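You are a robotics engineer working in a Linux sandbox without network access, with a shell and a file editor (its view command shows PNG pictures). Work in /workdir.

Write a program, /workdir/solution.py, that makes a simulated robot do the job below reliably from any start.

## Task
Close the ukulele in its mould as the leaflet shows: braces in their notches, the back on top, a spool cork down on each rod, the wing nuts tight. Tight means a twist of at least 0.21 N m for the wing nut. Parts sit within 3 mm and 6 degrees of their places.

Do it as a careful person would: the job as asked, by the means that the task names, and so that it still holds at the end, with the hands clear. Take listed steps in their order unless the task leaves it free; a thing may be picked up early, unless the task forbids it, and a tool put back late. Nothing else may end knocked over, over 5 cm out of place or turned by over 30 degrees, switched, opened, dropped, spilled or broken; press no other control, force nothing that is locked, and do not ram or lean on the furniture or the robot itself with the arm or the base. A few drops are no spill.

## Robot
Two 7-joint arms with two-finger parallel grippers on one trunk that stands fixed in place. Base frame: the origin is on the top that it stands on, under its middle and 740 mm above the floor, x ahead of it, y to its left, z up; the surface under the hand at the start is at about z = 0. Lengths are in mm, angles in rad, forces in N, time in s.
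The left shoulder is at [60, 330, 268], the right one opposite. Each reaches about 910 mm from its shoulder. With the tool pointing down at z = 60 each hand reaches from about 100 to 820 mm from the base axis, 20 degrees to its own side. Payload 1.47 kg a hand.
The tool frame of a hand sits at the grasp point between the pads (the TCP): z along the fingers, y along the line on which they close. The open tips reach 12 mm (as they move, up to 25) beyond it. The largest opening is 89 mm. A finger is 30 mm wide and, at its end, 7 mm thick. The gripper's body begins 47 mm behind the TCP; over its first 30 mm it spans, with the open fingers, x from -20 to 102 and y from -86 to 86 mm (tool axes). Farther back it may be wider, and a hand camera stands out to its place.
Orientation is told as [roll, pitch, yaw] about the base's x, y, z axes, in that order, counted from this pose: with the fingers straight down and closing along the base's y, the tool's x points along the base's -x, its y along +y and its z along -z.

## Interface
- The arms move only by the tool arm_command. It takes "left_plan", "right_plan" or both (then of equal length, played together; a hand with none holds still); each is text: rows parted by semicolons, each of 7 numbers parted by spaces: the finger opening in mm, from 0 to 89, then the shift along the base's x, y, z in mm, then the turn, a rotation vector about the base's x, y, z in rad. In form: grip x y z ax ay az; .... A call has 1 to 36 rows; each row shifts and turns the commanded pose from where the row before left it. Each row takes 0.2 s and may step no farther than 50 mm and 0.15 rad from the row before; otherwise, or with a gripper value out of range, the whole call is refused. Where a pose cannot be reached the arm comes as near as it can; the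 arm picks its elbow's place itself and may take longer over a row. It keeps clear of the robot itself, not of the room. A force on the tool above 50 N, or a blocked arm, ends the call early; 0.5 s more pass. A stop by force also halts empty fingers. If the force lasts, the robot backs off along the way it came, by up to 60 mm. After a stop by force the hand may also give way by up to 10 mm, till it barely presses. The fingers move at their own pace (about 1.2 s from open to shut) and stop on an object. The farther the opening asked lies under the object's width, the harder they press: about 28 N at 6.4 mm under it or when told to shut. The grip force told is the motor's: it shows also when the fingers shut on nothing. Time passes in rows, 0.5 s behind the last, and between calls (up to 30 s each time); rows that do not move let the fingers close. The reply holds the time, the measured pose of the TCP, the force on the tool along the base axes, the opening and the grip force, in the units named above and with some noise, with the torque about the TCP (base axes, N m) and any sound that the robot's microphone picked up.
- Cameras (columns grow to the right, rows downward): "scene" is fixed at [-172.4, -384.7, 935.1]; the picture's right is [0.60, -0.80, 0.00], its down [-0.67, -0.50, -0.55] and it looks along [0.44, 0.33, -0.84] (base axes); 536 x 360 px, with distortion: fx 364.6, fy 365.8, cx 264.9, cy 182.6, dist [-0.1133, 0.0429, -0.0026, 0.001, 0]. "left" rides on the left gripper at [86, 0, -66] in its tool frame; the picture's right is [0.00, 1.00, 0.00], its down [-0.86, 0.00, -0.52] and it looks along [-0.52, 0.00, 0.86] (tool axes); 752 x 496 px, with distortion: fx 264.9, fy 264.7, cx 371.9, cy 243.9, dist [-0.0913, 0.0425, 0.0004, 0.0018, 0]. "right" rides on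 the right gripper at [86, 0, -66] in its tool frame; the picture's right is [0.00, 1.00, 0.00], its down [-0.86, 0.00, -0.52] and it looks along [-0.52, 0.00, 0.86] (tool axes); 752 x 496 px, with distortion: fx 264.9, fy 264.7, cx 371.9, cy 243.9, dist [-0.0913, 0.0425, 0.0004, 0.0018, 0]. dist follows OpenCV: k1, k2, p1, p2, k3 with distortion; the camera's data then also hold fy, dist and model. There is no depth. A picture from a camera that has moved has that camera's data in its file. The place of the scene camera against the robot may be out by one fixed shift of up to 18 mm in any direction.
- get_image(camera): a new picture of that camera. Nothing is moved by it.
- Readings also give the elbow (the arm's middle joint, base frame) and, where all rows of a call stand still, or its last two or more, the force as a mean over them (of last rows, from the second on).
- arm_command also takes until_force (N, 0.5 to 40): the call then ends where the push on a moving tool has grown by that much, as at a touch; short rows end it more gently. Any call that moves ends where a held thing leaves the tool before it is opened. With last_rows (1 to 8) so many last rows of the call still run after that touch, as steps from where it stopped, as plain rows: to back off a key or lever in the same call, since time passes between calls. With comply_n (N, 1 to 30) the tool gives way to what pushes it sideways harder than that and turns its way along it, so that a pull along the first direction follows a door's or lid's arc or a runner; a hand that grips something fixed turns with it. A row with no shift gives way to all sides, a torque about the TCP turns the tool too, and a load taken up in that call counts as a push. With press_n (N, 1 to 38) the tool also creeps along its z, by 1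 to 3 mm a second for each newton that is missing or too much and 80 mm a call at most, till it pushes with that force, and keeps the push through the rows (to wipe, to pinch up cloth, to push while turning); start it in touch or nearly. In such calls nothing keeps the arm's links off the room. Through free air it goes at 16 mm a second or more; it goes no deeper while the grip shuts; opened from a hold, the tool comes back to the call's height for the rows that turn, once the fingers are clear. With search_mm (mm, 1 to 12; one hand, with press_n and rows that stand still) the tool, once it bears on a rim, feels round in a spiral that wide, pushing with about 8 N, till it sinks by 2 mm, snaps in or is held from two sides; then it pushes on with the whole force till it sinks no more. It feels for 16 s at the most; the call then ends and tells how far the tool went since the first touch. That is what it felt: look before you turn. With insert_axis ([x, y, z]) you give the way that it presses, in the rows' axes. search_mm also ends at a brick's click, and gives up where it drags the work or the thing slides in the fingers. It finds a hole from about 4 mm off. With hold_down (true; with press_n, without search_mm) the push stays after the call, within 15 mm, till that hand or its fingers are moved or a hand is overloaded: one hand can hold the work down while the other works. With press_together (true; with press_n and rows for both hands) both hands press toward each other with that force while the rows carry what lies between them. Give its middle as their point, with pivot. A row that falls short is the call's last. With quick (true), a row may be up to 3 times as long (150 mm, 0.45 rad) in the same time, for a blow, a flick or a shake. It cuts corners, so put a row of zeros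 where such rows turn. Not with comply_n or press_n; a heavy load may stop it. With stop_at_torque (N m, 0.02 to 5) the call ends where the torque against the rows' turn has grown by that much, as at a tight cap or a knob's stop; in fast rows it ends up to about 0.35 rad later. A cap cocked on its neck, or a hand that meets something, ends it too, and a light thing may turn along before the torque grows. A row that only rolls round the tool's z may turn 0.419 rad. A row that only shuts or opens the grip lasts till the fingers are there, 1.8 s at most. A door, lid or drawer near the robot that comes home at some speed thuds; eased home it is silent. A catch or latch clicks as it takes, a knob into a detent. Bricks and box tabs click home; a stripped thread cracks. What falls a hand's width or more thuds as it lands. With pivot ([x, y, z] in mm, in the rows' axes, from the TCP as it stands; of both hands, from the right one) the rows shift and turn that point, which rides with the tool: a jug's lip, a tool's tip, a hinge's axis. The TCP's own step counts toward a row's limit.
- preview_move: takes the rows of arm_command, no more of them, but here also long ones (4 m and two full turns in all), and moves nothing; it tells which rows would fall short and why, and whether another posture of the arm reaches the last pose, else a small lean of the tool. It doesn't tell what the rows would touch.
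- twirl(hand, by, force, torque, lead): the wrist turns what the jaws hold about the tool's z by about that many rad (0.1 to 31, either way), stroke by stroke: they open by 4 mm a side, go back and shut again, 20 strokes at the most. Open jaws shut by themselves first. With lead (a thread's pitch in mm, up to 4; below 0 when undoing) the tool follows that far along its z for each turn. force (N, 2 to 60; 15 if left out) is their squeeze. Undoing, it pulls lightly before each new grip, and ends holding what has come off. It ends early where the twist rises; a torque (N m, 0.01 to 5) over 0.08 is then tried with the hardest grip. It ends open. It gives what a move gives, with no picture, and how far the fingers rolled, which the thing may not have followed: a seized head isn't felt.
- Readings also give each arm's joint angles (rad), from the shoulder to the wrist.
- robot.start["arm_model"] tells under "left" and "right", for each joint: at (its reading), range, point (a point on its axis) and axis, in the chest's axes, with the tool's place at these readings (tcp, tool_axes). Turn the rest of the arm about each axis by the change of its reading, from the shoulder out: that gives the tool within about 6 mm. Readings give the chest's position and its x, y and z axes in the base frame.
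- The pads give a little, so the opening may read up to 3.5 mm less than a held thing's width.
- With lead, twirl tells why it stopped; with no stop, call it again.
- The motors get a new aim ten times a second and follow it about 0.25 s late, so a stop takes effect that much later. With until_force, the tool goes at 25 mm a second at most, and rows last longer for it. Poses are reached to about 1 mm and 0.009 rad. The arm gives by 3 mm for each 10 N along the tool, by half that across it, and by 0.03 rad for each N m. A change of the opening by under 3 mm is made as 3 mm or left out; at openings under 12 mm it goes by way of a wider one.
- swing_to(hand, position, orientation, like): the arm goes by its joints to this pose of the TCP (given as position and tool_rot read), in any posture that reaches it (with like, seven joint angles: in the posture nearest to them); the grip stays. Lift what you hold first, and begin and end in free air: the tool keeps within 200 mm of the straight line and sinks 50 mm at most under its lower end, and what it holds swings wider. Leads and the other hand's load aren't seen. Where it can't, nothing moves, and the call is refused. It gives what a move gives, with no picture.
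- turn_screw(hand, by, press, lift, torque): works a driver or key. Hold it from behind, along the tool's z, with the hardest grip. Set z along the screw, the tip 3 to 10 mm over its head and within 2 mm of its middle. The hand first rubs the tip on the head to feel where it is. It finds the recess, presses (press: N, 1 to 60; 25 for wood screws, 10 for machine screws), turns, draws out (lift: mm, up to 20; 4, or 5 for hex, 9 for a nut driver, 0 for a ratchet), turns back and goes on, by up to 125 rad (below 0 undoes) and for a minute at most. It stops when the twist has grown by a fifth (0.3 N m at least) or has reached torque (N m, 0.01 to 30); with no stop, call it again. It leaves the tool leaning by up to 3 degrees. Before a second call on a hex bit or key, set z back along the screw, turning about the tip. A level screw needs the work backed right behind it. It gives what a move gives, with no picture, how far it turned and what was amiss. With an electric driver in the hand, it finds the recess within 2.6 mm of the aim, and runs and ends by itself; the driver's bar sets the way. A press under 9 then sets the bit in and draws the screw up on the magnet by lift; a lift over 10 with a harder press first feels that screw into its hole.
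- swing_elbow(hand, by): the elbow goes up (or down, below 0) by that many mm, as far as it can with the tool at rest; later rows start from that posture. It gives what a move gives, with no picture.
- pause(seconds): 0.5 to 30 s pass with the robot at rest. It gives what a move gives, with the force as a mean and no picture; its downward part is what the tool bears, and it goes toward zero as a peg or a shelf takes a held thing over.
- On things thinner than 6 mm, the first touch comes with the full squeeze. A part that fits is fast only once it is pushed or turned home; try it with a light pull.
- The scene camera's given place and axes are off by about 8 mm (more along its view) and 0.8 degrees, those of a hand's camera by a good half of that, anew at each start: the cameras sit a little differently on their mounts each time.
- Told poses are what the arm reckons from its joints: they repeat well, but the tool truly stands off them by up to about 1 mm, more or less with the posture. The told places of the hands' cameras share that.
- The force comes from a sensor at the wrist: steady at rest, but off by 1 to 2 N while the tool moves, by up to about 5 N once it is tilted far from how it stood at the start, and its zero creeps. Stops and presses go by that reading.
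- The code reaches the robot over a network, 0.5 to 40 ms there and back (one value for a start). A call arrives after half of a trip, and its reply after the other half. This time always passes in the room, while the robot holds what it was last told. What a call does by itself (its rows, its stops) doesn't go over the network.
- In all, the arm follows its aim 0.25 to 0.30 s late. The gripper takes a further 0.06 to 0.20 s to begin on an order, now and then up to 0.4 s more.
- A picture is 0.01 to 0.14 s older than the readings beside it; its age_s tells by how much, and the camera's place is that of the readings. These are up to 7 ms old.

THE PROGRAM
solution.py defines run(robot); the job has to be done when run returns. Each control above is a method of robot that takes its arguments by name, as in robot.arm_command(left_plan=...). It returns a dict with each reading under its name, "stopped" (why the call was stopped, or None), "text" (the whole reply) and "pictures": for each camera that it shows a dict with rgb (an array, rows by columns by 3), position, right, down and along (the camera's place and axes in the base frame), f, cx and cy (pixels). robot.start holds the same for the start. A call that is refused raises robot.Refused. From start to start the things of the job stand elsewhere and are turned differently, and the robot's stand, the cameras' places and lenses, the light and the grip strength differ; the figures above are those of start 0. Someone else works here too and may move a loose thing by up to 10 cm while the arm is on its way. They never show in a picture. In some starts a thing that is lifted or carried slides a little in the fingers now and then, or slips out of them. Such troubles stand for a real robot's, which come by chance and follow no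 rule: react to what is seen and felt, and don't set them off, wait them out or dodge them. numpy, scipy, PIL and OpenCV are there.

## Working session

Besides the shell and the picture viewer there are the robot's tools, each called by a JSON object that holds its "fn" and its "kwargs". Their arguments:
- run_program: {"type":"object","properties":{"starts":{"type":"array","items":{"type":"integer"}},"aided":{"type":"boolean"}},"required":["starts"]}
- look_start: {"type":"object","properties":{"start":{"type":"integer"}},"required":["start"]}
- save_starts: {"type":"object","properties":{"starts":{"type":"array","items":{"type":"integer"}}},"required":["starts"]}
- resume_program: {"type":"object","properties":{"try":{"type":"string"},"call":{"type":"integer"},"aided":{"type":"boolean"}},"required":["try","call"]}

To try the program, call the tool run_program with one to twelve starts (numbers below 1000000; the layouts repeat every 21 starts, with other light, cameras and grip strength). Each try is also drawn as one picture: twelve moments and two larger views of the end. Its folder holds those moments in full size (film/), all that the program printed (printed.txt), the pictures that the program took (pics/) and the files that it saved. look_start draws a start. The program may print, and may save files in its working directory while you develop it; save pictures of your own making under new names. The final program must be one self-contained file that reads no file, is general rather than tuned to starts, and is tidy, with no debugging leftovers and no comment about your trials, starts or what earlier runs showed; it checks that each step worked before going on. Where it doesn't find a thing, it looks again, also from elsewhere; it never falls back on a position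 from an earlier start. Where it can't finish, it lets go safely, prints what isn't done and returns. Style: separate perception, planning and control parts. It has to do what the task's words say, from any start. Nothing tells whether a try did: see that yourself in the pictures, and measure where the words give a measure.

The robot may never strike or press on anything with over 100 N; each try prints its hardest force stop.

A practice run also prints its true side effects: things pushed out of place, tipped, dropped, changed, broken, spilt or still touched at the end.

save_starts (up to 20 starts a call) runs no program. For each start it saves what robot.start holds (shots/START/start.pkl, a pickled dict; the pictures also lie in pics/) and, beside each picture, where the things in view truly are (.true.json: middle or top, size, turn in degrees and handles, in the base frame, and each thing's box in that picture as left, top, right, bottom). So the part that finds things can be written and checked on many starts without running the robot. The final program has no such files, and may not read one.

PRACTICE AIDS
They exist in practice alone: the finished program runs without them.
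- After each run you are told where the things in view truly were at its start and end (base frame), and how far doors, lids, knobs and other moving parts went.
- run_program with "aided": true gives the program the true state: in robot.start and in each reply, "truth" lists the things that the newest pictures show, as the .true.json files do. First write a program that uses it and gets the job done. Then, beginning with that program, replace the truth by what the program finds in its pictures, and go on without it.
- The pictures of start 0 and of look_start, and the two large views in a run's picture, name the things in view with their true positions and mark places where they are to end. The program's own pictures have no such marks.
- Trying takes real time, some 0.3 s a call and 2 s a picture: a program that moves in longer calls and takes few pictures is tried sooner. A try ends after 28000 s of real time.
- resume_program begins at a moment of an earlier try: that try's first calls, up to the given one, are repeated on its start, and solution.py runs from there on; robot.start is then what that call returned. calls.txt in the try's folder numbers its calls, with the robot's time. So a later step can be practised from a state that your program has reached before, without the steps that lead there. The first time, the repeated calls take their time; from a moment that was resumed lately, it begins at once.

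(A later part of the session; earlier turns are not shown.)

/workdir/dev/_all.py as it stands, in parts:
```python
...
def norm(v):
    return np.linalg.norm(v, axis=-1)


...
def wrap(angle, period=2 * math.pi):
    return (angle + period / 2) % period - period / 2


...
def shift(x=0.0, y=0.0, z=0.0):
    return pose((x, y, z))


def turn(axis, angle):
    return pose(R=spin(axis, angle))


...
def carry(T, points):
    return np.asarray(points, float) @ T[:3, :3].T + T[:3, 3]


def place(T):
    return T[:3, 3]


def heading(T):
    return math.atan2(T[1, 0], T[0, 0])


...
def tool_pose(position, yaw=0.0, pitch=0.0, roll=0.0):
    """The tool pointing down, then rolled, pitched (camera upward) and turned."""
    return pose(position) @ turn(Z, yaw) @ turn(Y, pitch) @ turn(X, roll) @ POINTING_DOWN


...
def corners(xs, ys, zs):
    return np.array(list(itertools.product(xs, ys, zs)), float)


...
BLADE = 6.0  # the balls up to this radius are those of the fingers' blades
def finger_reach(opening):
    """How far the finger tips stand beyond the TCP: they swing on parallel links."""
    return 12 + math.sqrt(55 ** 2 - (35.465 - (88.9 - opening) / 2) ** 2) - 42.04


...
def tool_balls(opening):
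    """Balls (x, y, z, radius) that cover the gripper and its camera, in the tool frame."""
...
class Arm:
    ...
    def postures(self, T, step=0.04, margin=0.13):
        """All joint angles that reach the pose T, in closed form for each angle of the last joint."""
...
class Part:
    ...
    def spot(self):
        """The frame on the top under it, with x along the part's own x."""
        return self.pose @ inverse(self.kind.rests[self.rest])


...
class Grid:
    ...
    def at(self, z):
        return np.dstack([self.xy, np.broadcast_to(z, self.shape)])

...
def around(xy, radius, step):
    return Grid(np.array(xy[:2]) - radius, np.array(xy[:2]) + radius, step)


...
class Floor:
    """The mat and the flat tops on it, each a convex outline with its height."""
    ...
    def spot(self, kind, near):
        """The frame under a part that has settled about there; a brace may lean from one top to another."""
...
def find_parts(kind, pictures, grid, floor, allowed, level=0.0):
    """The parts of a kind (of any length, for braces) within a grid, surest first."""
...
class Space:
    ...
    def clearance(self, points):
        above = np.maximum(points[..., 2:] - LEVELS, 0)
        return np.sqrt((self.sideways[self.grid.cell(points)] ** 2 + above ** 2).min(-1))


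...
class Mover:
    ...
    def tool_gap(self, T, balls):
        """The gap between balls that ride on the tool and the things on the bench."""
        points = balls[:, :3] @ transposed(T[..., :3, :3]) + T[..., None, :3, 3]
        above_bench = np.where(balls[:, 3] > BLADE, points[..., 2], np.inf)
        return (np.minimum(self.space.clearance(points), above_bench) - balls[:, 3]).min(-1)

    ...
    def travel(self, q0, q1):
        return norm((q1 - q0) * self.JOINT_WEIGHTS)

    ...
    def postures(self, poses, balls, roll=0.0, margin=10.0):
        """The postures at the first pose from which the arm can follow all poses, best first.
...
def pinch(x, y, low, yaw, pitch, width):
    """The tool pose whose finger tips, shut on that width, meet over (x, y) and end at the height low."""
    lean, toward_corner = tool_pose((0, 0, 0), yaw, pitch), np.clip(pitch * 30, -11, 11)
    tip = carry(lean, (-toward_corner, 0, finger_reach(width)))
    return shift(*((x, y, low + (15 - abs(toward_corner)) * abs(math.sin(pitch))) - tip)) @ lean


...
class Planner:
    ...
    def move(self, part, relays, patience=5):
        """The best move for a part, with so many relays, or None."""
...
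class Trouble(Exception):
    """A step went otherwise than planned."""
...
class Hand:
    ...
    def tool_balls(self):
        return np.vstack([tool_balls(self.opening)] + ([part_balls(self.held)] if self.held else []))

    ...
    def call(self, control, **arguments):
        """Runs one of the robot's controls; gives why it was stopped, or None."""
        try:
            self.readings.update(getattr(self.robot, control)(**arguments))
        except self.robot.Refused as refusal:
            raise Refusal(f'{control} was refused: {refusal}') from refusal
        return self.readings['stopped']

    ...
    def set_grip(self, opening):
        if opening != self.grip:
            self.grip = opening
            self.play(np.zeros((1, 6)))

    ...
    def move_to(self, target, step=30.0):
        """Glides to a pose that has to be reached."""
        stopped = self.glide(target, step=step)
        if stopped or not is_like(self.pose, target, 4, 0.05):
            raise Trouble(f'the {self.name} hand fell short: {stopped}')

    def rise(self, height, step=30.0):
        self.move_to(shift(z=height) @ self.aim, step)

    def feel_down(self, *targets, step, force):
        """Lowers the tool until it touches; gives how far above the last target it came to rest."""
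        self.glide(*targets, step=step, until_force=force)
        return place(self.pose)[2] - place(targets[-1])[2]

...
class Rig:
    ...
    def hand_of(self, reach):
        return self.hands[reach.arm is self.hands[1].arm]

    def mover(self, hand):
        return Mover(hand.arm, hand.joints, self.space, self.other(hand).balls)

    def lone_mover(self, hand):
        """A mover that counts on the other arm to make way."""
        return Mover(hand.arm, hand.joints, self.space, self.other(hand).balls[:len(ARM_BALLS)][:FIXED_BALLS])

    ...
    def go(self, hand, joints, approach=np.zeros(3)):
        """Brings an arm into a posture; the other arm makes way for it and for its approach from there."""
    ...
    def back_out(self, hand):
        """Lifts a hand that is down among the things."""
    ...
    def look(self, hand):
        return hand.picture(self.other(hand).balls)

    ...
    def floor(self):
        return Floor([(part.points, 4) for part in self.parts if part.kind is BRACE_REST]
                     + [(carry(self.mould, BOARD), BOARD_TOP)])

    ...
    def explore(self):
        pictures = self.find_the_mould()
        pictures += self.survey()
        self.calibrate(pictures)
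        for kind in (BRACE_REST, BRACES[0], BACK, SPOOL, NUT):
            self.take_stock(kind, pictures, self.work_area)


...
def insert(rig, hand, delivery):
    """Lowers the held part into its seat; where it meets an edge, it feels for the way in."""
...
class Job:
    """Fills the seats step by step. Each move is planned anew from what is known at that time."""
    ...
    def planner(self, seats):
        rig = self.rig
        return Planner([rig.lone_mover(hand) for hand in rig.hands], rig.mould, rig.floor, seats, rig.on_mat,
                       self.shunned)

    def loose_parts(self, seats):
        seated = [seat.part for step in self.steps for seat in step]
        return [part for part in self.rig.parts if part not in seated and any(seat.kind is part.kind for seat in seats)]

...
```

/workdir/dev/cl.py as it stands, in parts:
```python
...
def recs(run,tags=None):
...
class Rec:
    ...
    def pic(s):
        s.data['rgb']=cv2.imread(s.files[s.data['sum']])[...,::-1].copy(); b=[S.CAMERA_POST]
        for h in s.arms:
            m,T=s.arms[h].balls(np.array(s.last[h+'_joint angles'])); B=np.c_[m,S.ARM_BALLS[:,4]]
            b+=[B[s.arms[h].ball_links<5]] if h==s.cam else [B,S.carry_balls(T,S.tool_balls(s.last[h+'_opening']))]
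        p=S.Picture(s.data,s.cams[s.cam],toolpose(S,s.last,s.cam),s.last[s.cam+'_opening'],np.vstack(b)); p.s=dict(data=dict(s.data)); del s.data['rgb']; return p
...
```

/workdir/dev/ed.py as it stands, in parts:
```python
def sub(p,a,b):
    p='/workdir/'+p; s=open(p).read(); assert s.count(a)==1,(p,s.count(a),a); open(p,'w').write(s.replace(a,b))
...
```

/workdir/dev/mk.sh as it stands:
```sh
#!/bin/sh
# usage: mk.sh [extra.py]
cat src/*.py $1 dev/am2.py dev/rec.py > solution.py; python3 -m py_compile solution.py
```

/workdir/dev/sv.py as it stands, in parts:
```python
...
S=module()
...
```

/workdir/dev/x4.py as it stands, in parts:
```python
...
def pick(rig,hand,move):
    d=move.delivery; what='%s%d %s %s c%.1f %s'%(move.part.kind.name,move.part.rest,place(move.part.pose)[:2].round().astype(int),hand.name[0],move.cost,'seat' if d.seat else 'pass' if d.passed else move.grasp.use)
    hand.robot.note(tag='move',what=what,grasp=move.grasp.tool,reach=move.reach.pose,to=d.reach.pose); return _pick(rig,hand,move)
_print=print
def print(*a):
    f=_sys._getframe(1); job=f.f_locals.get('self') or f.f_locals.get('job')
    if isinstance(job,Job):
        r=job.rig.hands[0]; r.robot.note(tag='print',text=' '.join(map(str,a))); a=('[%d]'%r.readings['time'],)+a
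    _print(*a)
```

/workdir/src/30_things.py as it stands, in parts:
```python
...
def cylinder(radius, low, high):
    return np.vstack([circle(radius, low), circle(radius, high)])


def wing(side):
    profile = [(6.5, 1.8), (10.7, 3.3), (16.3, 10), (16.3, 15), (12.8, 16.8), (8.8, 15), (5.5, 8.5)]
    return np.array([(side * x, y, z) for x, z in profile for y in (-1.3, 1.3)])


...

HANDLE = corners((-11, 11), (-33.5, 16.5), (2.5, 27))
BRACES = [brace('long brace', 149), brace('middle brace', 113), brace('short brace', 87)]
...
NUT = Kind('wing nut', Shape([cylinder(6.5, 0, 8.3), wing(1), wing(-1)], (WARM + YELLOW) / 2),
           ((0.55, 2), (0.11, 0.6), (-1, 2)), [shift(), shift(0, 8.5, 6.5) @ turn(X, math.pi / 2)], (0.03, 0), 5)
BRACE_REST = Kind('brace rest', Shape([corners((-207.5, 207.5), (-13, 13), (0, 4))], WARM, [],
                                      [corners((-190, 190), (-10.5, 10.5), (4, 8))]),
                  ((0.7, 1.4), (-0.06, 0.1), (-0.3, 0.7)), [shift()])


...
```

View /workdir/v/see.png

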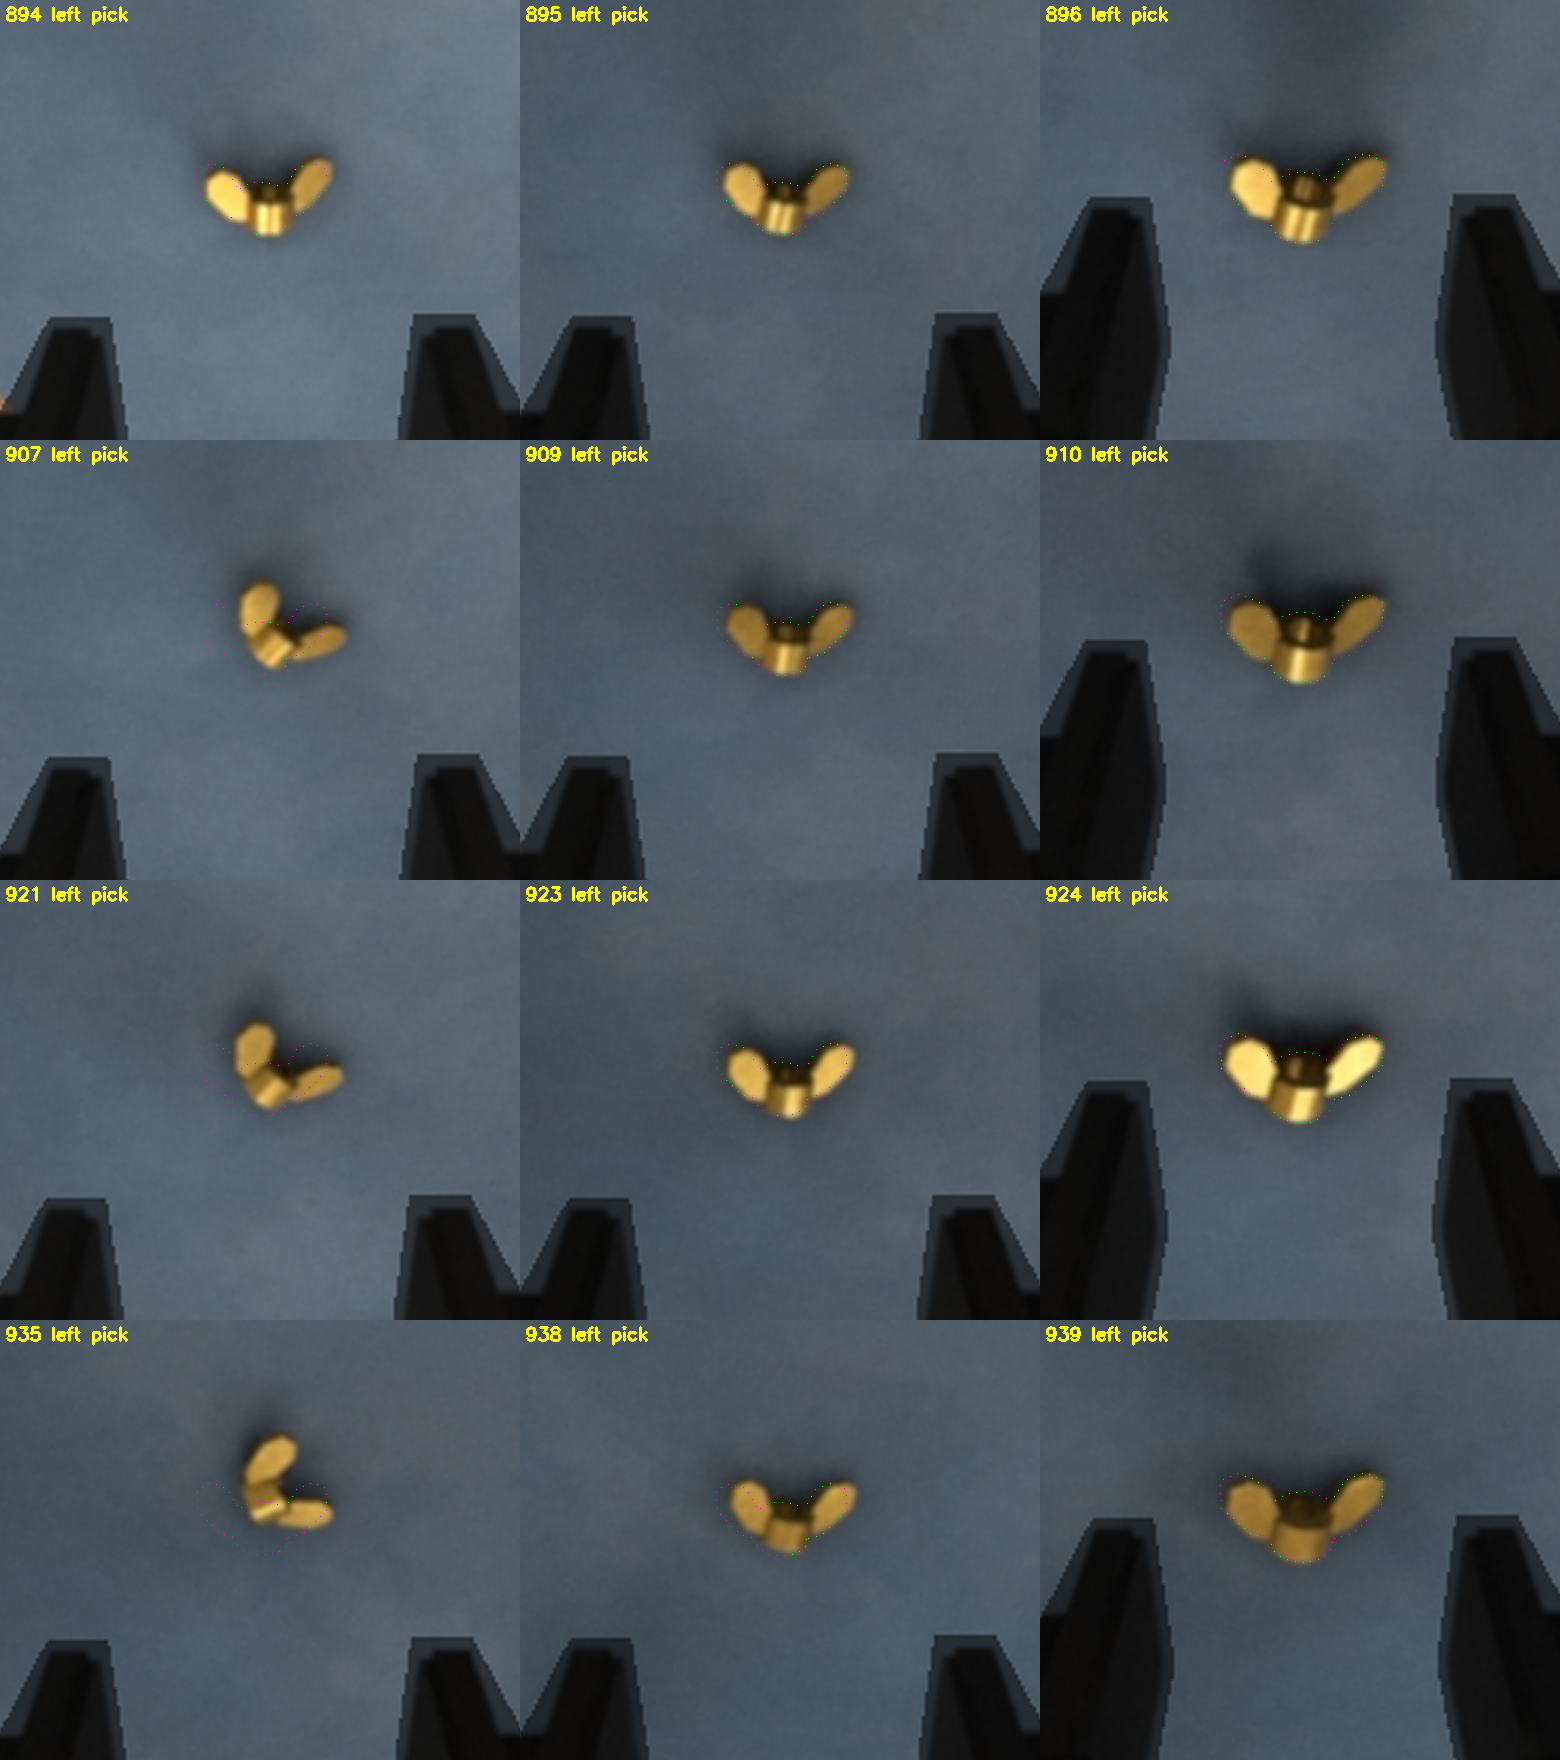

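```bash
cd /workdir && export OMP_NUM_THREADS=1 OPENBLAS_NUM_THREADS=1; cp -r src bak/src_ctx8; cat dev/ed.py; cat > /tmp/e1.py <<'E'
import sys; sys.path.insert(0,'dev')
from ed import *
sub('src/30_things.py','''HANDLE = corners(''','''def nut_on_its_side(tilt, roll=0.0):
    T = turn(X, math.radians(tilt)) @ turn(Z, math.radians(roll)) @ shift(z=-8.5)
    return shift(z=-carry(T, cylinder(6.5, 0, 8.3))[:, 2].min()) @ T


HANDLE = corners(''')
sub('src/30_things.py','''           ((0.55, 2), (0.11, 0.6), (-1, 2)), [shift(), shift(0, 8.5, 6.5) @ turn(X, math.pi / 2)], (0.03, 0), 5)
''','''           ((0.55, 2), (0.11, 0.6), (-1, 2)),
           [shift()] + [nut_on_its_side(*angles) for angles in ((90, 0), (121, 0), (90, 19), (90, -19))],
           (0.03, 0, 0.02, 0.02, 0.02), 5)
UPRIGHT, LYING, TIPPED = range(3)  # a nut is tipped when it rests on both wing tips; beyond that, it rests on one
''')
E
python3 /tmp/e1.py; cat > dev/n1.py <<'E'
"""n1.py RUN...: nut rests from the close pictures against truth"""
import sys,time; sys.path.insert(0,'dev')
from cl import *
import collections
tab=collections.Counter()
for a in sys.argv[1:]:
  run=glob.glob(f'runs/{a}*')[-1][5:]; prev=None
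  for r in recs(run,['pick']):
    if not(r.part and r.part.kind is S.NUT and r.truth) or r.held: continue
    things=r.truth['things'] if isinstance(r.truth,dict) else r.truth
    p=S.place(r.part.pose); c=[t for t in things if 'nut' in t['name']]
    if not c: continue
    t=min(c,key=lambda t:np.linalg.norm(np.array(t['centre'][:2])-p[:2])); pic=r.pic()
    pics=[prev[1],pic] if prev and prev[0] is r.move else [pic]; prev=r.move,pic
    fl=S.Floor([(S.carry(r.snap['mould'],S.BOARD),14)]); t0=time.time()
    f=S.find_parts(S.NUT,pics,S.around(p,40,1),fl,lambda q:True); dt=time.time()-t0
    tr=0 if t['tilt']<20 else 2 if t['tilt']>110 else 3 if t['foot_top_z'][0]<-2 else 1
    if not f: print(run,'%.0f'%r.t,len(pics),'none',tr,np.round(t['centre'][:2]-p[:2])); tab[len(pics),tr,'none']+=1; continue
    q=min(f,key=lambda q:S.norm(S.place(q.spot)-p)); e=S.carry(q.pose,(0,0,8.5))-t['centre']; dy=S.wrap(np.degrees(S.heading(q.spot))-t['yaw'],180 if tr==0 else 360)
    tab[len(pics),tr,min(q.rest,3)]+=1
    if min(q.rest,3)!=tr or S.norm(e[:2])>2 or abs(dy)>6 and tr!=3: print(run,'%.0f'%r.t,len(pics),'true',tr,'got',q.rest,'%.2f'%q.belief,e,'%.0f'%dy,'%.1fs'%dt)
print(sorted(tab.items(),key=str))
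E
python3 dev/n1.py 017_start44 017_start47 017_start52 > /tmp/a.txt & python3 dev/n1.py 017_start45 017_start49 017_start50 017_start51 > /tmp/b.txt; wait; cat /tmp/a.txt /tmp/b.txt | cut -c1-220 | tail -70; python3 -c "
import sys; sys.path.insert(0,'dev')
from sv import *
for T in S.NUT.rests: print(S.carry(T,S.NUT.points)[:,2].min().round(2), S.carry(T,S.wing(1))[:,2].min().round(2))"
```

```text
def sub(p,a,b):
    p='/workdir/'+p; s=open(p).read(); assert s.count(a)==1,(p,s.count(a),a); open(p,'w').write(s.replace(a,b))
def between(p,a,b,new):
    p='/workdir/'+p; s=open(p).read(); i=s.index(a); j=s.index(b,i+1) if b else len(s); open(p,'w').write(s[:i]+new+s[j:])
017_start44 959 1 true 1 got 4 0.66 [-0.85  2.24 -0.48] 2 0.5s
017_start44 960 2 true 1 got 3 0.63 [-0.24  1.7  -0.4 ] 0 0.9s
017_start44 1207 1 true 2 got 3 0.92 [ 0.51 -1.64  0.47] -3 0.5s
017_start47 773 2 true 0 got 0 0.87 [ 1.3  -1.55 -0.45] -1 0.9s
017_start47 958 1 true 0 got 0 0.87 [ 0.94  2.31 -0.5 ] 0 0.5s
017_start47 959 1 true 0 got 0 0.91 [ 1.13  2.23 -0.51] -1 0.5s
017_start47 960 2 true 0 got 0 0.90 [ 1.23  1.68 -0.66] -0 0.9s
017_start47 982 1 true 0 got 0 0.86 [ 1.01  2.36 -0.51] -0 0.5s
017_start47 985 1 true 0 got 0 0.91 [ 1.35  1.84 -0.52] -1 0.5s
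017_start47 1003 1 true 0 got 0 0.94 [ 1.57  1.61 -0.53] -0 0.5s
017_start47 1004 2 true 0 got 0 0.89 [ 1.69  1.16 -0.68] -1 0.9s
017_start47 1026 1 true 0 got 0 0.90 [ 1.74  1.14 -0.51] -1 0.5s
017_start47 1048 1 true 0 got 0 0.88 [ 1.27  1.91 -0.51] 1 0.4s
017_start47 1049 2 true 0 got 0 0.88 [ 1.34  1.5  -0.6 ] -0 0.9s
017_start52 923 1 true 3 got 1 0.78 [ 0.34  0.61 -0.5 ] 12 0.5s
017_start52 1069 1 true 2 got 1 0.63 [-1.69 -0.35  0.49] -0 0.5s
017_start52 1119 1 true 2 got 1 0.66 [-1.5   1.18  0.48] 1 0.5s
[((1, 0, 0), 29), ((1, 1, 1), 12), ((1, 1, 3), 1), ((1, 2, 1), 2), ((1, 2, 2), 25), ((1, 2, 3), 1), ((1, 3, 1), 1), ((1, 3, 3), 14), ((2, 0, 0), 22), ((2, 1, 1), 12), ((2, 1, 3), 1), ((2, 2, 2), 13), ((2, 3, 3), 9)]
017_start49 969 1 true 0 got 2 0.85 [-2.69 -1.07 -3.52] 1 0.5s
017_start50 668 1 true 2 got 1 0.65 [-0.57  1.56  0.5 ] 0 0.4s
017_start50 762 1 true 2 got 2 0.73 [-0.11 -0.45 -0.5 ] 180 0.4s
017_start50 763 2 true 2 got 2 0.78 [-0.01 -0.18 -0.37] 180 0.8s
017_start50 788 1 true 2 got 2 0.95 [-0.46 -0.14 -0.52] -179 0.4s
017_start50 803 1 true 2 got 1 0.69 [-0.58  0.97  0.49] -179 0.4s
017_start50 804 2 true 2 got 2 0.75 [ 0.19 -0.29 -0.43] -179 0.8s
017_start50 833 1 true 2 got 2 0.98 [ 0.64  0.32 -0.58] -179 0.4s
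017_start50 844 1 true 2 got 2 0.76 [ 0.35  0.05 -0.48] -180 0.4s
017_start50 846 2 true 2 got 2 0.80 [ 0.42  0.01 -0.35] 180 0.8s
017_start50 876 1 true 2 got 2 0.76 [-0.7   0.49 -0.49] 180 0.4s
017_start50 877 2 true 2 got 2 0.81 [-0.57  0.26 -0.33] -180 0.8s
017_start50 904 1 true 2 got 2 0.98 [ 0.6   0.18 -0.58] -179 0.4s
017_start50 923 1 true 2 got 2 0.76 [ 0.36 -0.24 -0.51] 180 0.4s
017_start50 924 2 true 2 got 2 0.79 [ 0.37 -0.24 -0.35] 180 0.9s
017_start50 951 1 true 2 got 2 0.94 [-0.41 -0.74 -0.59] -180 0.5s
017_start50 961 1 true 2 got 1 0.87 [ 1.04 -2.31  0.49] -174 0.4s
017_start50 963 2 true 2 got 2 0.89 [ 0.33 -1.09 -0.49] 179 0.9s
017_start50 990 1 true 2 got 2 0.98 [ 0.43 -0.17 -0.57] 180 0.5s
017_start50 1005 1 true 2 got 2 0.92 [ 0.57 -0.1  -0.59] -180 0.5s
017_start50 1006 2 true 2 got 2 0.91 [ 0.5  -0.17 -0.73] 180 0.9s
017_start50 1033 1 true 2 got 2 0.97 [ 0.24  0.46 -0.57] 179 0.5s
017_start50 1052 1 true 2 got 2 0.72 [ 0.33  0.37 -0.51] 180 0.5s
017_start50 1053 2 true 2 got 2 0.78 [ 0.26  0.33 -0.67] 180 0.9s
017_start51 1145 2 true 1 got 4 0.67 [-0.79  1.   -0.47] 3 1.6s
[((1, 0, 0), 18), ((1, 0, 2), 1), ((1, 1, 1), 16), ((1, 2, 1), 3), ((1, 2, 2), 34), ((1, 3, 3), 8), ((2, 0, 0), 16), ((2, 1, 1), 15), ((2, 1, 3), 1), ((2, 2, 2), 18), ((2, 3, 3), 5)]
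0.0 1.8
0.0 5.2
0.0 0.08
-0.05 7.05
-0.05 -0.05
```

```bash
cd /workdir && export OMP_NUM_THREADS=1 OPENBLAS_NUM_THREADS=1; cat > dev/x5.py <<'E'
# experiment: nut rests
def run(robot):
    job=Job(robot); rig=job.rig; rig.explore()
    P=job.planner(job.steps[3]); ms=[m for m in (P.move(p,1) for p in job.loose_parts(job.steps[3])) if m]
    m=min(ms,key=lambda m:m.cost); hand=rig.hand_of(m.reach)
    for _ in range(3):
        if pick(rig,hand,m): break
        m=job.planner(job.steps[3]).move(m.part,1); hand=rig.hand_of(m.reach)
    depot=place(m.delivery.laid.spot); _print('depot',depot.round(),hand.name,'room',rig.space.clearance(depot+Z).round())
    def goto(T,hover=70):
        q,c=rig.lone_mover(hand).postures([shift(z=hover)@T,T],tool_balls(40),margin=3)
        if not len(c): raise Trouble('no posture')
        rig.go(hand,q[(c+.1*rig.mover(hand).travel(hand.joints,q)).argmin()],hover*Z)
    def best_yaw(f):
        mv=rig.lone_mover(hand); out=[]
        for y in np.radians(range(0,360,20)):
            T=f(y); q,c=mv.postures([shift(z=70)@T,T],tool_balls(40),margin=3); b=tool_balls(40); b=b[b[:,3]>BLADE]
            if len(c) and mv.tool_gap(T,b)>0: out.append((c[0]-min(mv.tool_gap(shift(z=15)@T,b),30)/10,y))
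        if not out: raise Trouble('no yaw')
        return f(min(out)[1])
    def truth(at):
        th=robot.log[-1][2].get('truth') or []; th=th['things'] if isinstance(th,dict) else th
        t=min((t for t in th if 'nut' in t['name']),key=lambda t:norm(np.array(t['centre'][:2])-at[:2]),default=None)
        return t and ('U' if t['tilt']<20 else 'T' if t['tilt']>110 else 'L%d'%-t['foot_top_z'][0])+'@%d'%norm(np.array(t['centre'][:2])-at[:2])
    def see(at,pics):
        f=find_parts(NUT,pics,around(at,60,1),rig.floor,lambda q:True)
        if not f: raise Trouble('not found')
        return min(f,key=lambda q:norm(place(q.spot)-at))
    def over(part,y,low,width,roll=0.):   # camera on the wing side
        s=rig.floor.spot(NUT,part.spot); return s@shift(0,y,low)@turn(Y,roll)@pinch(0,0,0,math.pi/2,0,width)
    def examine(at):
        hand.set_grip(47); goto(best_yaw(lambda y:pinch(*at[:2],30,y,0,33))); p=rig.look(hand); t=truth(at); part=see(at,[p])
        goto(over(part,-12,30,33)); p2=rig.look(hand); hand.move_to(over(part,-12,42,33)); return see(place(part.spot),[p,p2,rig.look(hand)]),t
    def take(part,low,roll=0.,feel=False):
        T=over(part,-12,low,32.6,roll)
        if feel:
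            hand.feel_down(shift(z=12)@T,shift(z=-5)@T,step=2,force=2.5); hand.move_to(shift(z=1.5+low)@hand.pose)
        else: hand.move_to(T,step=8)
        hand.set_grip(0); o=hand.opening; hand.rise(60); rig.look(hand); return '%.1f/%.1f'%(o,hand.opening)
    def set_down(pitch,how,height=0):
        # the wing edge's middle (tool x=-8) goes over the depot
        c=np.array((-8,0,finger_reach(32.6)-1.2)); f=lambda y:(lambda R:shift(*(depot+(0,0,height)-carry(R,c)))@R)(tool_pose((0,0,0),y,pitch))
        T=best_yaw(f); goto(T)
        if how=='drop': hand.move_to(shift(z=15)@T); hand.feel_down(T,step=3,force=3)
        else:
            hand.move_to(shift(z=15)@T); hand.feel_down(shift(z=-8)@T,step=2,force=2.5)
            if how=='free': hand.move_to(shift(z=1.2)@hand.pose)
        z=place(hand.pose)[2]-place(T)[2]; o=hand.opening; hand.set_grip(47); hand.rise(50); return 'dz%.1f o%.0f'%(z,o)
    hand.held=None; last='carry free '+set_down(0,'free',2); at=depot; n=dict(U=0,L=0,T=0,R=int(rig.mould[0,3])%5); t0=hand.readings['time']
    while hand.readings['time']<t0+620:
        try:
            part,t=examine(at); _print(last,'->',t,part.rest); at=place(part.spot); k='ULTRR'[part.rest]; n[k]+=1; i=n[k]; last=k+' ?'
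            if k=='U':
                T=over(part,-12,13,10); hand.set_grip(10); hand.move_to(shift(z=40)@T); T=T@shift(12); hand.move_to(T,step=10); hand.move_to(T@shift(-26),step=3); hand.rise(40); last='U push'
            elif k=='L':
                how=('press','free','press')[i%3]; last='L %s '%how+take(part,1.3); last+=' '+set_down(0,how,2); at=depot
            elif k=='T':
                last='T '+take(part,1.3); at=depot
                if i%2: last+=' drop88 '+set_down(1.53,'drop',52)
                else: last+=' to90 '+set_down(.54,'free',6.5)
            else:
                v=i%5; s=1 if part.rest==3 else -1
                if v==0: last='R ontable '+take(part,0.0,feel=True)
                elif v==1:
                    hand.set_grip(20); T=over(part,-12,8.0,20); hand.move_to(shift(z=9)@T); hand.move_to(T,step=1); hand.move_to(shift(z=3)@T,step=.5); hand.rise(30); last='R level'
                elif v==2:
                    hand.set_grip(20); T=over(part,-12,8.0,20); hand.move_to(shift(z=9)@T); hand.move_to(T,step=1)
                    d=place(over(part,-12,1.3,32.6))[2]-place(T)[2]
                    hand.call('arm_command',**{hand.name+'_plan':'40 0 0 0 0 0 0; 40 0 0 0 0 0 0; 40 0 0 0 0 0 0; 40 0 0 %.2f 0 0 0; 40 0 0 0 0 0 0; 0 0 0 0 0 0 0; 0 0 0 0 0 0 0'%d}); hand.grip=0; hand.told_aim=shift(z=d)@hand.told_aim
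                    o=hand.opening; hand.rise(60); rig.look(hand); last='R level+take %.1f/%.1f'%(o,hand.opening)
                elif v==3:
                    hand.set_grip(20); T=over(part,-17.5,4.8,20); hand.move_to(shift(z=12)@T); hand.feel_down(T,step=1,force=4); hand.rise(30); last='R tip'
                else: last='R toolroll '+take(part,0.0,roll=-s*.17,feel=True)
                if v in(0,2,4):
                    if hand.opening>5: last+=' stand '+set_down(1.08,'press',14); at=depot
                    else: hand.set_grip(47)
        except Trouble as e:
            _print(last,'!!',e); hand.set_grip(47); rig.back_out(hand); n['err']=n.get('err',0)+1
            if n['err']>4: return
E
python3 - <<'E'
import sys; sys.path.insert(0,'dev')
from sv import *
for r in (3,4): print(r,S.carry(S.NUT.rests[r],[(16,0,12),(-16,0,12)]))
T=S.turn(S.Y,-.17)@S.pinch(0,0,0,np.pi/2,0,32); print(T[:3,:3])
E
sh dev/mk.sh "dev/x4.py dev/x5.py"
```

```text
3 [[ 15.13  -3.5   11.69]
 [-15.13  -3.5    1.28]]
4 [[ 15.13  -3.5    1.28]
 [-15.13  -3.5   11.69]]
[[-0.   -0.99  0.17]
 [-1.    0.    0.  ]
 [-0.   -0.17 -0.99]]
```

{"fn": "run_program", "kwargs": {"starts": [53,54,55,57,58,59], "aided": true}}

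```text
start 53: the program ran to its end; ended at 664 s after 377 calls; force stops 0; side effects: none; picture: runs/018_start53/film.png
truly, at the start (base frame, mm): middle brace middle [175.0, 153.0, 11.0], turned 88.0 degrees; short brace middle [92.0, 164.0, 7.0], turned -6.0 degrees; long brace middle [170.0, 11.0, 11.0], turned 0.0 degrees; ukulele back middle [365.0, 287.0, 13.0], turned 170.0 degrees; clamp spool middle [103.0, -226.0, 9.0], turned -43.0 degrees; clamp spool middle [229.0, -220.0, 9.0], turned 8.0 degrees; clamp spool middle [92.0, -39.0, 9.0], turned -10.0 degrees; clamp spool middle [546.0, -225.0, 9.0], turned 9.0 degrees; clamp spool middle [293.0, -166.0, 9.0], turned 67.0 degrees; wing nut middle [570.0, -297.0, 7.0], turned 130.0 degrees; wing nut middle [442.0, -212.0, 7.0], turned 59.0 degrees; wing nut middle [399.0, -210.0, 7.0], turned -89.0 degrees; wing nut middle [189.0, -162.0, 7.0], turned -171.0 degrees; wing nut middle [354.0, -172.0, 7.0], turned 161.0 degrees; power valve middle [333.0, -339.0, 49.0], turned -90.0 degrees; rectifier valve middle [418.0, -339.0, 57.0], turned -90.0 degrees
truly, at the end (base frame, mm): middle brace middle [175.0, 153.0, 11.0], turned 88.0 degrees; short brace middle [92.0, 164.0, 7.0], turned -6.0 degrees; long brace middle [170.0, 11.0, 11.0], turned 0.0 degrees; ukulele back middle [365.0, 286.0, 13.0], turned 170.0 degrees; clamp spool middle [103.0, -226.0, 9.0], turned -43.0 degrees; clamp spool middle [229.0, -220.0, 9.0], turned 8.0 degrees; clamp spool middle [92.0, -39.0, 9.0], turned -10.0 degrees; clamp spool middle [546.0, -225.0, 9.0], turned 9.0 degrees; clamp spool middle [293.0, -166.0, 9.0], turned 67.0 degrees; wing nut middle [505.0, 376.0, 9.0], turned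 21.0 degrees; wing nut middle [399.0, -210.0, 7.0], turned -89.0 degrees; wing nut middle [189.0, -162.0, 7.0], turned -171.0 degrees; wing nut middle [354.0, -172.0, 7.0], turned 161.0 degrees; care kit middle [283.0, 575.0, 15.0], turned -90.0 degrees; care kit leaflet middle [622.0, 680.0, 133.0], turned -90.0 degrees; power valve middle [333.0, -339.0, 49.0], turned -90.0 degrees
depot [517. 360.   0.] left room 55.0
carry free dz1.3 o33 -> T@1 2
T 32.7/32.7 drop88 dz-0.1 o33 -> L5@27 3
R tip -> L5@2 4
R toolroll 33.3/33.3 stand dz-1.4 o33 -> U@8 0
U ? !! the left hand fell short: None
U ? -> U@0 0
U push -> U@17 0
U push -> U@18 0
U push -> U@19 0
U push -> U@18 0
U push -> L3@16 1
L free 32.7/32.7 dz2.8 o33 -> T@3 2
T 32.7/32.7 to90 dz0.4 o33 -> T@0 2
T 32.7/32.7 drop88 dz0.3 o33 -> L5@34 3
R ontable 21.6/15.3 stand dz-2.1 o15 -> U@8 0
U ? !! the left hand fell short: None
U ? -> U@0 0
U push -> U@17 0
U ? !! the left hand fell short: None
U ? -> U@1 0
U ? !! the left hand fell short: None
U ? -> U@0 0
U push -> U@18 0
U push -> U@17 0
U push -> U@19 0
U push -> U@17 0
U ? !! the left hand fell short: None
real s 941 cpu 93

start 54: the program ran to its end; ended at 166 s after 78 calls; force stops 0; side effects: none; picture: runs/018_start54/film.png
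truly, at the start (base frame, mm): short brace middle [263.0, 508.0, 7.0], turned -96.0 degrees; long brace middle [139.0, 190.0, 7.0], turned 17.0 degrees; ukulele back middle [364.0, 621.0, 13.0], turned -179.0 degrees; clamp spool middle [368.0, 135.0, 9.0], turned -25.0 degrees; clamp spool middle [428.0, 45.0, 9.0], turned 112.0 degrees; clamp spool middle [292.0, 122.0, 9.0], turned 58.0 degrees; clamp spool middle [603.0, 25.0, 9.0], turned 121.0 degrees; clamp spool middle [362.0, 53.0, 9.0], turned -150.0 degrees; wing nut middle [77.0, 60.0, 7.0], turned 19.0 degrees; wing nut middle [224.0, 38.0, 7.0], turned 87.0 degrees; wing nut middle [70.0, 110.0, 7.0], turned -37.0 degrees; wing nut middle [233.0, 356.0, 7.0], turned 77.0 degrees; wing nut middle [476.0, 134.0, 7.0], turned -58.0 degrees; rectifier valve middle [418.0, -39.0, 57.0], turned -90.0 degrees; power valve middle [333.0, -39.0, 49.0], turned -90.0 degrees; small valve middle [418.0, -93.0, 43.0], turned -90.0 degrees
truly, at the end (base frame, mm): middle brace middle [105.0, 534.0, 7.0], turned -179.0 degrees; short brace middle [263.0, 508.0, 7.0], turned -96.0 degrees; long brace middle [139.0, 190.0, 7.0], turned 17.0 degrees; ukulele back middle [364.0, 621.0, 13.0], turned -179.0 degrees; clamp spool middle [368.0, 135.0, 9.0], turned -25.0 degrees; clamp spool middle [428.0, 45.0, 9.0], turned 112.0 degrees; clamp spool middle [292.0, 122.0, 9.0], turned 58.0 degrees; clamp spool middle [603.0, 25.0, 9.0], turned 121.0 degrees; clamp spool middle [362.0, 53.0, 9.0], turned -150.0 degrees; wing nut middle [77.0, 60.0, 7.0], turned 19.0 degrees; wing nut middle [224.0, 38.0, 7.0], turned 87.0 degrees; wing nut middle [70.0, 110.0, 7.0], turned -37.0 degrees; wing nut middle [233.0,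 356.0, 7.0], turned 77.0 degrees; wing nut middle [164.0, 639.0, 9.0], turned 122.0 degrees; fretboard oil bottle middle [94.0, 795.0, 44.0], turned -105.0 degrees; wax pot middle [94.0, 867.0, 27.0], turned -95.0 degrees
depot [168. 640.   0.] left room 74.0
Traceback (most recent call last):
  File "solution.py", line 2358, in run
    try: _run(rec)
         ~~~~^^^^^
  File "solution.py", line 2304, in run
    hand.held=None; last='carry free '+set_down(0,'free',2); at=depot; n=dict(U=0,L=0,T=0,R=int(rig.mould[0,3])%5); t0=hand.readings['time']
                                       ~~~~~~~~^^^^^^^^^^^^
  File "solution.py", line 2298, in set_down
    T=best_yaw(f); goto(T)
                   ~~~~^^^
  File "solution.py", line 2268, in goto
    rig.go(hand,q[(c+.1*rig.mover(hand).travel(hand.joints,q)).argmin()],hover*Z)
    ~~~~~~^^^^^^^^^^^^^^^^^^^^^^^^^^^^^^^^^^^^^^^^^^^^^^^^^^^^^^^^^^^^^^^^^^^^^^^
  File "solution.py", line 1704, in go
    if self.swing(hand, joints):
       ~~~~~~~~~~^^^^^^^^^^^^^^
  File "solution.py", line 1677, in swing
    hand.swing(q)
    ~~~~~~~~~~^^^
  File "solution.py", line 1622, in swing
    raise Trouble(f'the {self.name} arm was stopped: {stopped}')
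<run_path>.Trouble: the left arm was stopped: stopped (left hand): the held thing left the tool; the commanded pose is now the measured one

real s 253 cpu 39

start 55: the program ran to its end; ended at 521 s after 286 calls; force stops 0; side effects: none; picture: runs/018_start55/film.png
truly, at the start (base frame, mm): middle brace middle [98.0, 210.0, 7.0], turned 90.0 degrees; short brace middle [104.0, 113.0, 7.0], turned 155.0 degrees; long brace middle [184.0, -19.0, 10.0], turned -159.0 degrees; ukulele back middle [362.0, 304.0, 13.0], turned -179.0 degrees; clamp spool middle [451.0, -159.0, 9.0], turned -168.0 degrees; clamp spool middle [115.0, -79.0, 9.0], turned -113.0 degrees; clamp spool middle [174.0, -250.0, 9.0], turned -114.0 degrees; clamp spool middle [265.0, -218.0, 9.0], turned -137.0 degrees; clamp spool middle [349.0, -198.0, 9.0], turned 137.0 degrees; wing nut middle [427.0, -222.0, 7.0], turned -134.0 degrees; wing nut middle [100.0, 13.0, 7.0], turned -3.0 degrees; wing nut middle [569.0, -216.0, 7.0], turned 2.0 degrees; wing nut middle [517.0, -234.0, 7.0], turned 29.0 degrees; wing nut middle [404.0, -274.0, 7.0], turned -90.0 degrees; power valve middle [333.0, -339.0, 49.0], turned -90.0 degrees; rectifier valve middle [418.0, -339.0, 57.0], turned -90.0 degrees
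truly, at the end (base frame, mm): middle brace middle [98.0, 210.0, 7.0], turned 90.0 degrees; short brace middle [104.0, 113.0, 7.0], turned 155.0 degrees; long brace middle [184.0, -19.0, 10.0], turned -159.0 degrees; ukulele back middle [362.0, 304.0, 13.0], turned -179.0 degrees; clamp spool middle [451.0, -159.0, 9.0], turned -168.0 degrees; clamp spool middle [115.0, -79.0, 9.0], turned -113.0 degrees; clamp spool middle [174.0, -250.0, 9.0], turned -114.0 degrees; clamp spool middle [265.0, -218.0, 9.0], turned -137.0 degrees; clamp spool middle [349.0, -198.0, 9.0], turned 137.0 degrees; wing nut middle [427.0, -222.0, 7.0], turned -134.0 degrees; wing nut middle [100.0, 13.0, 7.0], turned -3.0 degrees; wing nut middle [569.0, -216.0, 7.0], turned 2.0 degrees; wing nut middle [550.0, -277.0, 9.0], turned 40.0 degrees; wing nut middle [404.0, -274.0, 7.0], turned -90.0 degrees; rectifier valve middle [418.0, -339.0, 57.0], turned -90.0 degrees; small valve middle [418.0, -393.0, 43.0], turned -90.0 degrees
depot [ 568. -300.    0.] right room 76.0
carry free dz1.5 o33 -> L5@5 3
R tip -> L5@3 4
R toolroll 32.8/32.8 stand dz-0.9 o33 -> U@7 0
U push -> U@19 0
U push -> U@19 0
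U push -> U@17 0
U push -> U@19 0
U ? !! the right hand fell short: None
U ? -> U@0 0
U push -> U@19 0
U ? !! the right hand fell short: None
U ? -> U@0 0
U push -> U@18 0
U ? !! the right hand fell short: None
U ? -> U@0 0
U push -> U@18 0
U ? !! the right hand fell short: None
U ? -> U@0 0
U push -> U@18 0
U push -> U@17 0
U ? !! the right hand fell short: None
real s 682 cpu 94

start 57: the program ran to its end; ended at 800 s after 454 calls; force stops 0; side effects: none; picture: runs/018_start57/film.png
truly, at the start (base frame, mm): middle brace middle [88.0, -140.0, 7.0], turned -172.0 degrees; short brace middle [51.0, 200.0, 7.0], turned 63.0 degrees; long brace middle [164.0, -162.0, 11.0], turned -166.0 degrees; ukulele back middle [328.0, 258.0, 13.0], turned -180.0 degrees; clamp spool middle [177.0, -303.0, 9.0], turned -16.0 degrees; clamp spool middle [338.0, -234.0, 9.0], turned 119.0 degrees; clamp spool middle [5.0, -219.0, 9.0], turned 120.0 degrees; clamp spool middle [272.0, -252.0, 9.0], turned -14.0 degrees; clamp spool middle [456.0, -276.0, 9.0], turned -25.0 degrees; wing nut middle [94.0, -50.0, 7.0], turned 175.0 degrees; wing nut middle [218.0, -181.0, 7.0], turned 52.0 degrees; wing nut middle [523.0, -345.0, 7.0], turned 144.0 degrees; wing nut middle [621.0, -253.0, 7.0], turned 156.0 degrees; wing nut middle [244.0, -314.0, 7.0], turned 85.0 degrees; ukulele leaflet middle [567.0, -10.0, 133.0], turned -90.0 degrees; rectifier valve middle [368.0, -389.0, 57.0], turned -90.0 degrees
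truly, at the end (base frame, mm): middle brace middle [88.0, -140.0, 7.0], turned -172.0 degrees; short brace middle [51.0, 200.0, 7.0], turned 63.0 degrees; long brace middle [164.0, -162.0, 11.0], turned -166.0 degrees; ukulele back middle [328.0, 258.0, 13.0], turned -180.0 degrees; clamp spool middle [177.0, -303.0, 9.0], turned -16.0 degrees; clamp spool middle [338.0, -234.0, 9.0], turned 119.0 degrees; clamp spool middle [5.0, -219.0, 9.0], turned 120.0 degrees; clamp spool middle [272.0, -252.0, 9.0], turned -14.0 degrees; clamp spool middle [456.0, -276.0, 9.0], turned -25.0 degrees; wing nut middle [94.0, -50.0, 7.0], turned 175.0 degrees; wing nut middle [218.0, -181.0, 7.0], turned 52.0 degrees; wing nut middle [365.0, -266.0, 9.0], turned -39.0 degrees; wing nut middle [621.0, -253.0, 7.0], turned 156.0 degrees; wing nut middle [244.0, -314.0, 7.0], turned 85.0 degrees; rectifier valve middle [368.0, -389.0, 57.0], turned -90.0 degrees; power valve middle [283.0, -389.0, 49.0], turned -90.0 degrees
depot [ 327. -299.    0.] right room 47.0
carry free dz1.2 o33 -> L5@4 3
R tip -> L5@3 4
R toolroll 32.9/32.9 stand dz0.0 o33 -> U@6 0
U push -> U@18 0
U push -> U@17 0
U push -> U@17 0
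U push -> U@18 0
U push -> U@19 0
U ? !! the right hand fell short: None
U ? -> U@0 0
U push -> U@17 0
U push -> U@17 0
U push -> U@18 0
U push -> U@20 0
U push -> U@17 0
U push -> U@18 0
U push -> U@18 0
U push -> U@18 0
U push -> U@19 0
U push -> U@20 0
U push -> U@18 0
U push -> U@19 0
U push -> U@19 0
U push -> U@18 0
U ? !! the right hand fell short: None
U ? -> U@1 0
U push -> U@18 0
U push -> U@17 0
U push -> U@19 0
U push !! not found
U push -> U@19 0
U push -> U@20 0
U push -> U@17 0
U push -> U@19 0
real s 1087 cpu 111

start 58: the program ran to its end; ended at 383 s after 202 calls; force stops 0; side effects: none; picture: runs/018_start58/film.png
truly, at the start (base frame, mm): middle brace middle [278.0, -49.0, 7.0], turned 99.0 degrees; short brace middle [175.0, 326.0, 9.0], turned -145.0 degrees; long brace middle [124.0, 60.0, 7.0], turned -173.0 degrees; ukulele back middle [363.0, 393.0, 13.0], turned -178.0 degrees; clamp spool middle [19.0, -146.0, 9.0], turned -163.0 degrees; clamp spool middle [404.0, -77.0, 9.0], turned -13.0 degrees; clamp spool middle [393.0, -149.0, 9.0], turned -158.0 degrees; clamp spool middle [487.0, -151.0, 9.0], turned -172.0 degrees; clamp spool middle [526.0, -224.0, 9.0], turned 142.0 degrees; wing nut middle [111.0, 181.0, 7.0], turned 142.0 degrees; wing nut middle [102.0, -50.0, 7.0], turned -10.0 degrees; wing nut middle [496.0, 52.0, 7.0], turned 82.0 degrees; wing nut middle [208.0, -96.0, 7.0], turned 133.0 degrees; wing nut middle [627.0, -151.0, 7.0], turned -17.0 degrees; rectifier valve middle [418.0, -239.0, 57.0], turned -90.0 degrees; power valve middle [333.0, -239.0, 49.0], turned -90.0 degrees
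truly, at the end (base frame, mm): middle brace middle [278.0, -49.0, 7.0], turned 99.0 degrees; short brace middle [175.0, 326.0, 9.0], turned -145.0 degrees; long brace middle [124.0, 60.0, 7.0], turned -173.0 degrees; ukulele back middle [363.0, 393.0, 13.0], turned -178.0 degrees; clamp spool middle [404.0, -77.0, 9.0], turned -13.0 degrees; clamp spool middle [393.0, -149.0, 9.0], turned -158.0 degrees; clamp spool middle [487.0, -151.0, 9.0], turned -172.0 degrees; clamp spool middle [526.0, -224.0, 9.0], turned 142.0 degrees; wing nut middle [304.0, -141.0, 9.0], turned 27.0 degrees; wing nut middle [102.0, -50.0, 7.0], turned -10.0 degrees; wing nut middle [496.0, 52.0, 7.0], turned 82.0 degrees; wing nut middle [208.0, -96.0, 7.0], turned 133.0 degrees; wing nut middle [627.0, -151.0, 7.0], turned -17.0 degrees; power valve middle [333.0, -239.0, 49.0], turned -90.0 degrees; power valve middle [248.0, -239.0, 49.0], turned -90.0 degrees; valve block middle [333.0, -265.0, 10.0], turned -90.0 degrees
depot [ 298. -130.    0.] right room 76.0
carry free dz1.0 o33 -> L5@4 4
R toolroll 33.3/33.3 stand dz1.0 o33 -> U@10 0
U ? !! the right hand fell short: None
U ? -> U@1 0
U push -> U@18 0
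U ? !! the right hand fell short: None
U ? -> U@1 0
U push -> U@18 0
U push -> U@19 0
U ? !! the right hand fell short: None
U ? -> U@1 0
U push -> U@17 0
U ? !! the right hand fell short: None
U ? -> U@0 0
U push -> U@19 0
U ? !! the right hand fell short: None
real s 501 cpu 62

start 59: the program ran to its end; ended at 627 s after 376 calls; force stops 0; side effects: none; picture: runs/018_start59/film.png
truly, at the start (base frame, mm): middle brace middle [159.0, 585.0, 7.0], turned -5.0 degrees; short brace middle [142.0, 759.0, 7.0], turned -170.0 degrees; long brace middle [32.0, 432.0, 7.0], turned -68.0 degrees; ukulele back middle [370.0, 783.0, 13.0], turned 174.0 degrees; clamp spool middle [99.0, 531.0, 9.0], turned -55.0 degrees; clamp spool middle [320.0, 279.0, 9.0], turned -29.0 degrees; clamp spool middle [667.0, 270.0, 9.0], turned -19.0 degrees; clamp spool middle [480.0, 252.0, 9.0], turned 69.0 degrees; clamp spool middle [575.0, 224.0, 9.0], turned -149.0 degrees; wing nut middle [266.0, 348.0, 7.0], turned 48.0 degrees; wing nut middle [215.0, 238.0, 7.0], turned -135.0 degrees; wing nut middle [504.0, 151.0, 7.0], turned 66.0 degrees; wing nut middle [412.0, 313.0, 7.0], turned -107.0 degrees; small valve middle [418.0, 107.0, 43.0], turned -90.0 degrees; rectifier valve middle [418.0, 161.0, 57.0], turned -90.0 degrees; amplifier leaflet middle [617.0, -110.0, 133.0], turned -90.0 degrees
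truly, at the end (base frame, mm): middle brace middle [152.0, 589.0, 7.0], turned -5.0 degrees; short brace middle [142.0, 759.0, 7.0], turned -170.0 degrees; long brace middle [32.0, 432.0, 7.0], turned -68.0 degrees; ukulele back middle [370.0, 783.0, 13.0], turned 174.0 degrees; clamp spool middle [99.0, 531.0, 9.0], turned -55.0 degrees; clamp spool middle [320.0, 279.0, 9.0], turned -29.0 degrees; clamp spool middle [480.0, 252.0, 9.0], turned 69.0 degrees; clamp spool middle [575.0, 224.0, 9.0], turned -149.0 degrees; wing nut middle [118.0, 170.0, 7.0], turned 128.0 degrees; wing nut middle [266.0, 348.0, 7.0], turned 48.0 degrees; wing nut middle [215.0, 238.0, 7.0], turned -135.0 degrees; wing nut middle [504.0, 151.0, 7.0], turned 66.0 degrees; wing nut middle [82.0, 656.0, 9.0], turned -104.0 degrees; brace rest middle [198.0, 548.0, 4.0], turned -90.0 degrees; fretboard oil bottle middle [94.0, 995.0, 44.0], turned -105.0 degrees; spares board middle [333.0, -355.0, 10.0], turned -90.0 degrees
depot [ 68. 660.   0.] left room 95.0
carry free dz0.8 o33 -> L5@4 3
R tip -> T@2 2
T 33.3/33.3 drop88 dz0.3 o33 -> L5@31 3
R toolroll 22.1/22.1 stand dz0.4 o22 -> U@6 0
U push -> U@18 0
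U push -> U@19 0
U push -> U@19 0
U ? !! the left hand fell short: None
U ? -> U@0 0
U ? !! the left hand fell short: None
U ? -> U@0 0
U push -> U@19 0
U push -> U@18 0
U push -> U@19 0
U push -> U@18 0
U push -> U@18 0
U push -> U@18 0
U ? !! the left hand fell short: None
U ? -> U@0 0
U push -> U@18 0
U push -> U@17 0
U push -> U@17 0
U push -> U@18 0
U push -> U@17 0
U push -> U@18 0
U ? !! the left hand fell short: None
U ? -> U@0 0
U push -> U@17 0
U push -> U@18 0
U ? !! the left hand fell short: None
real s 826 cpu 96
```

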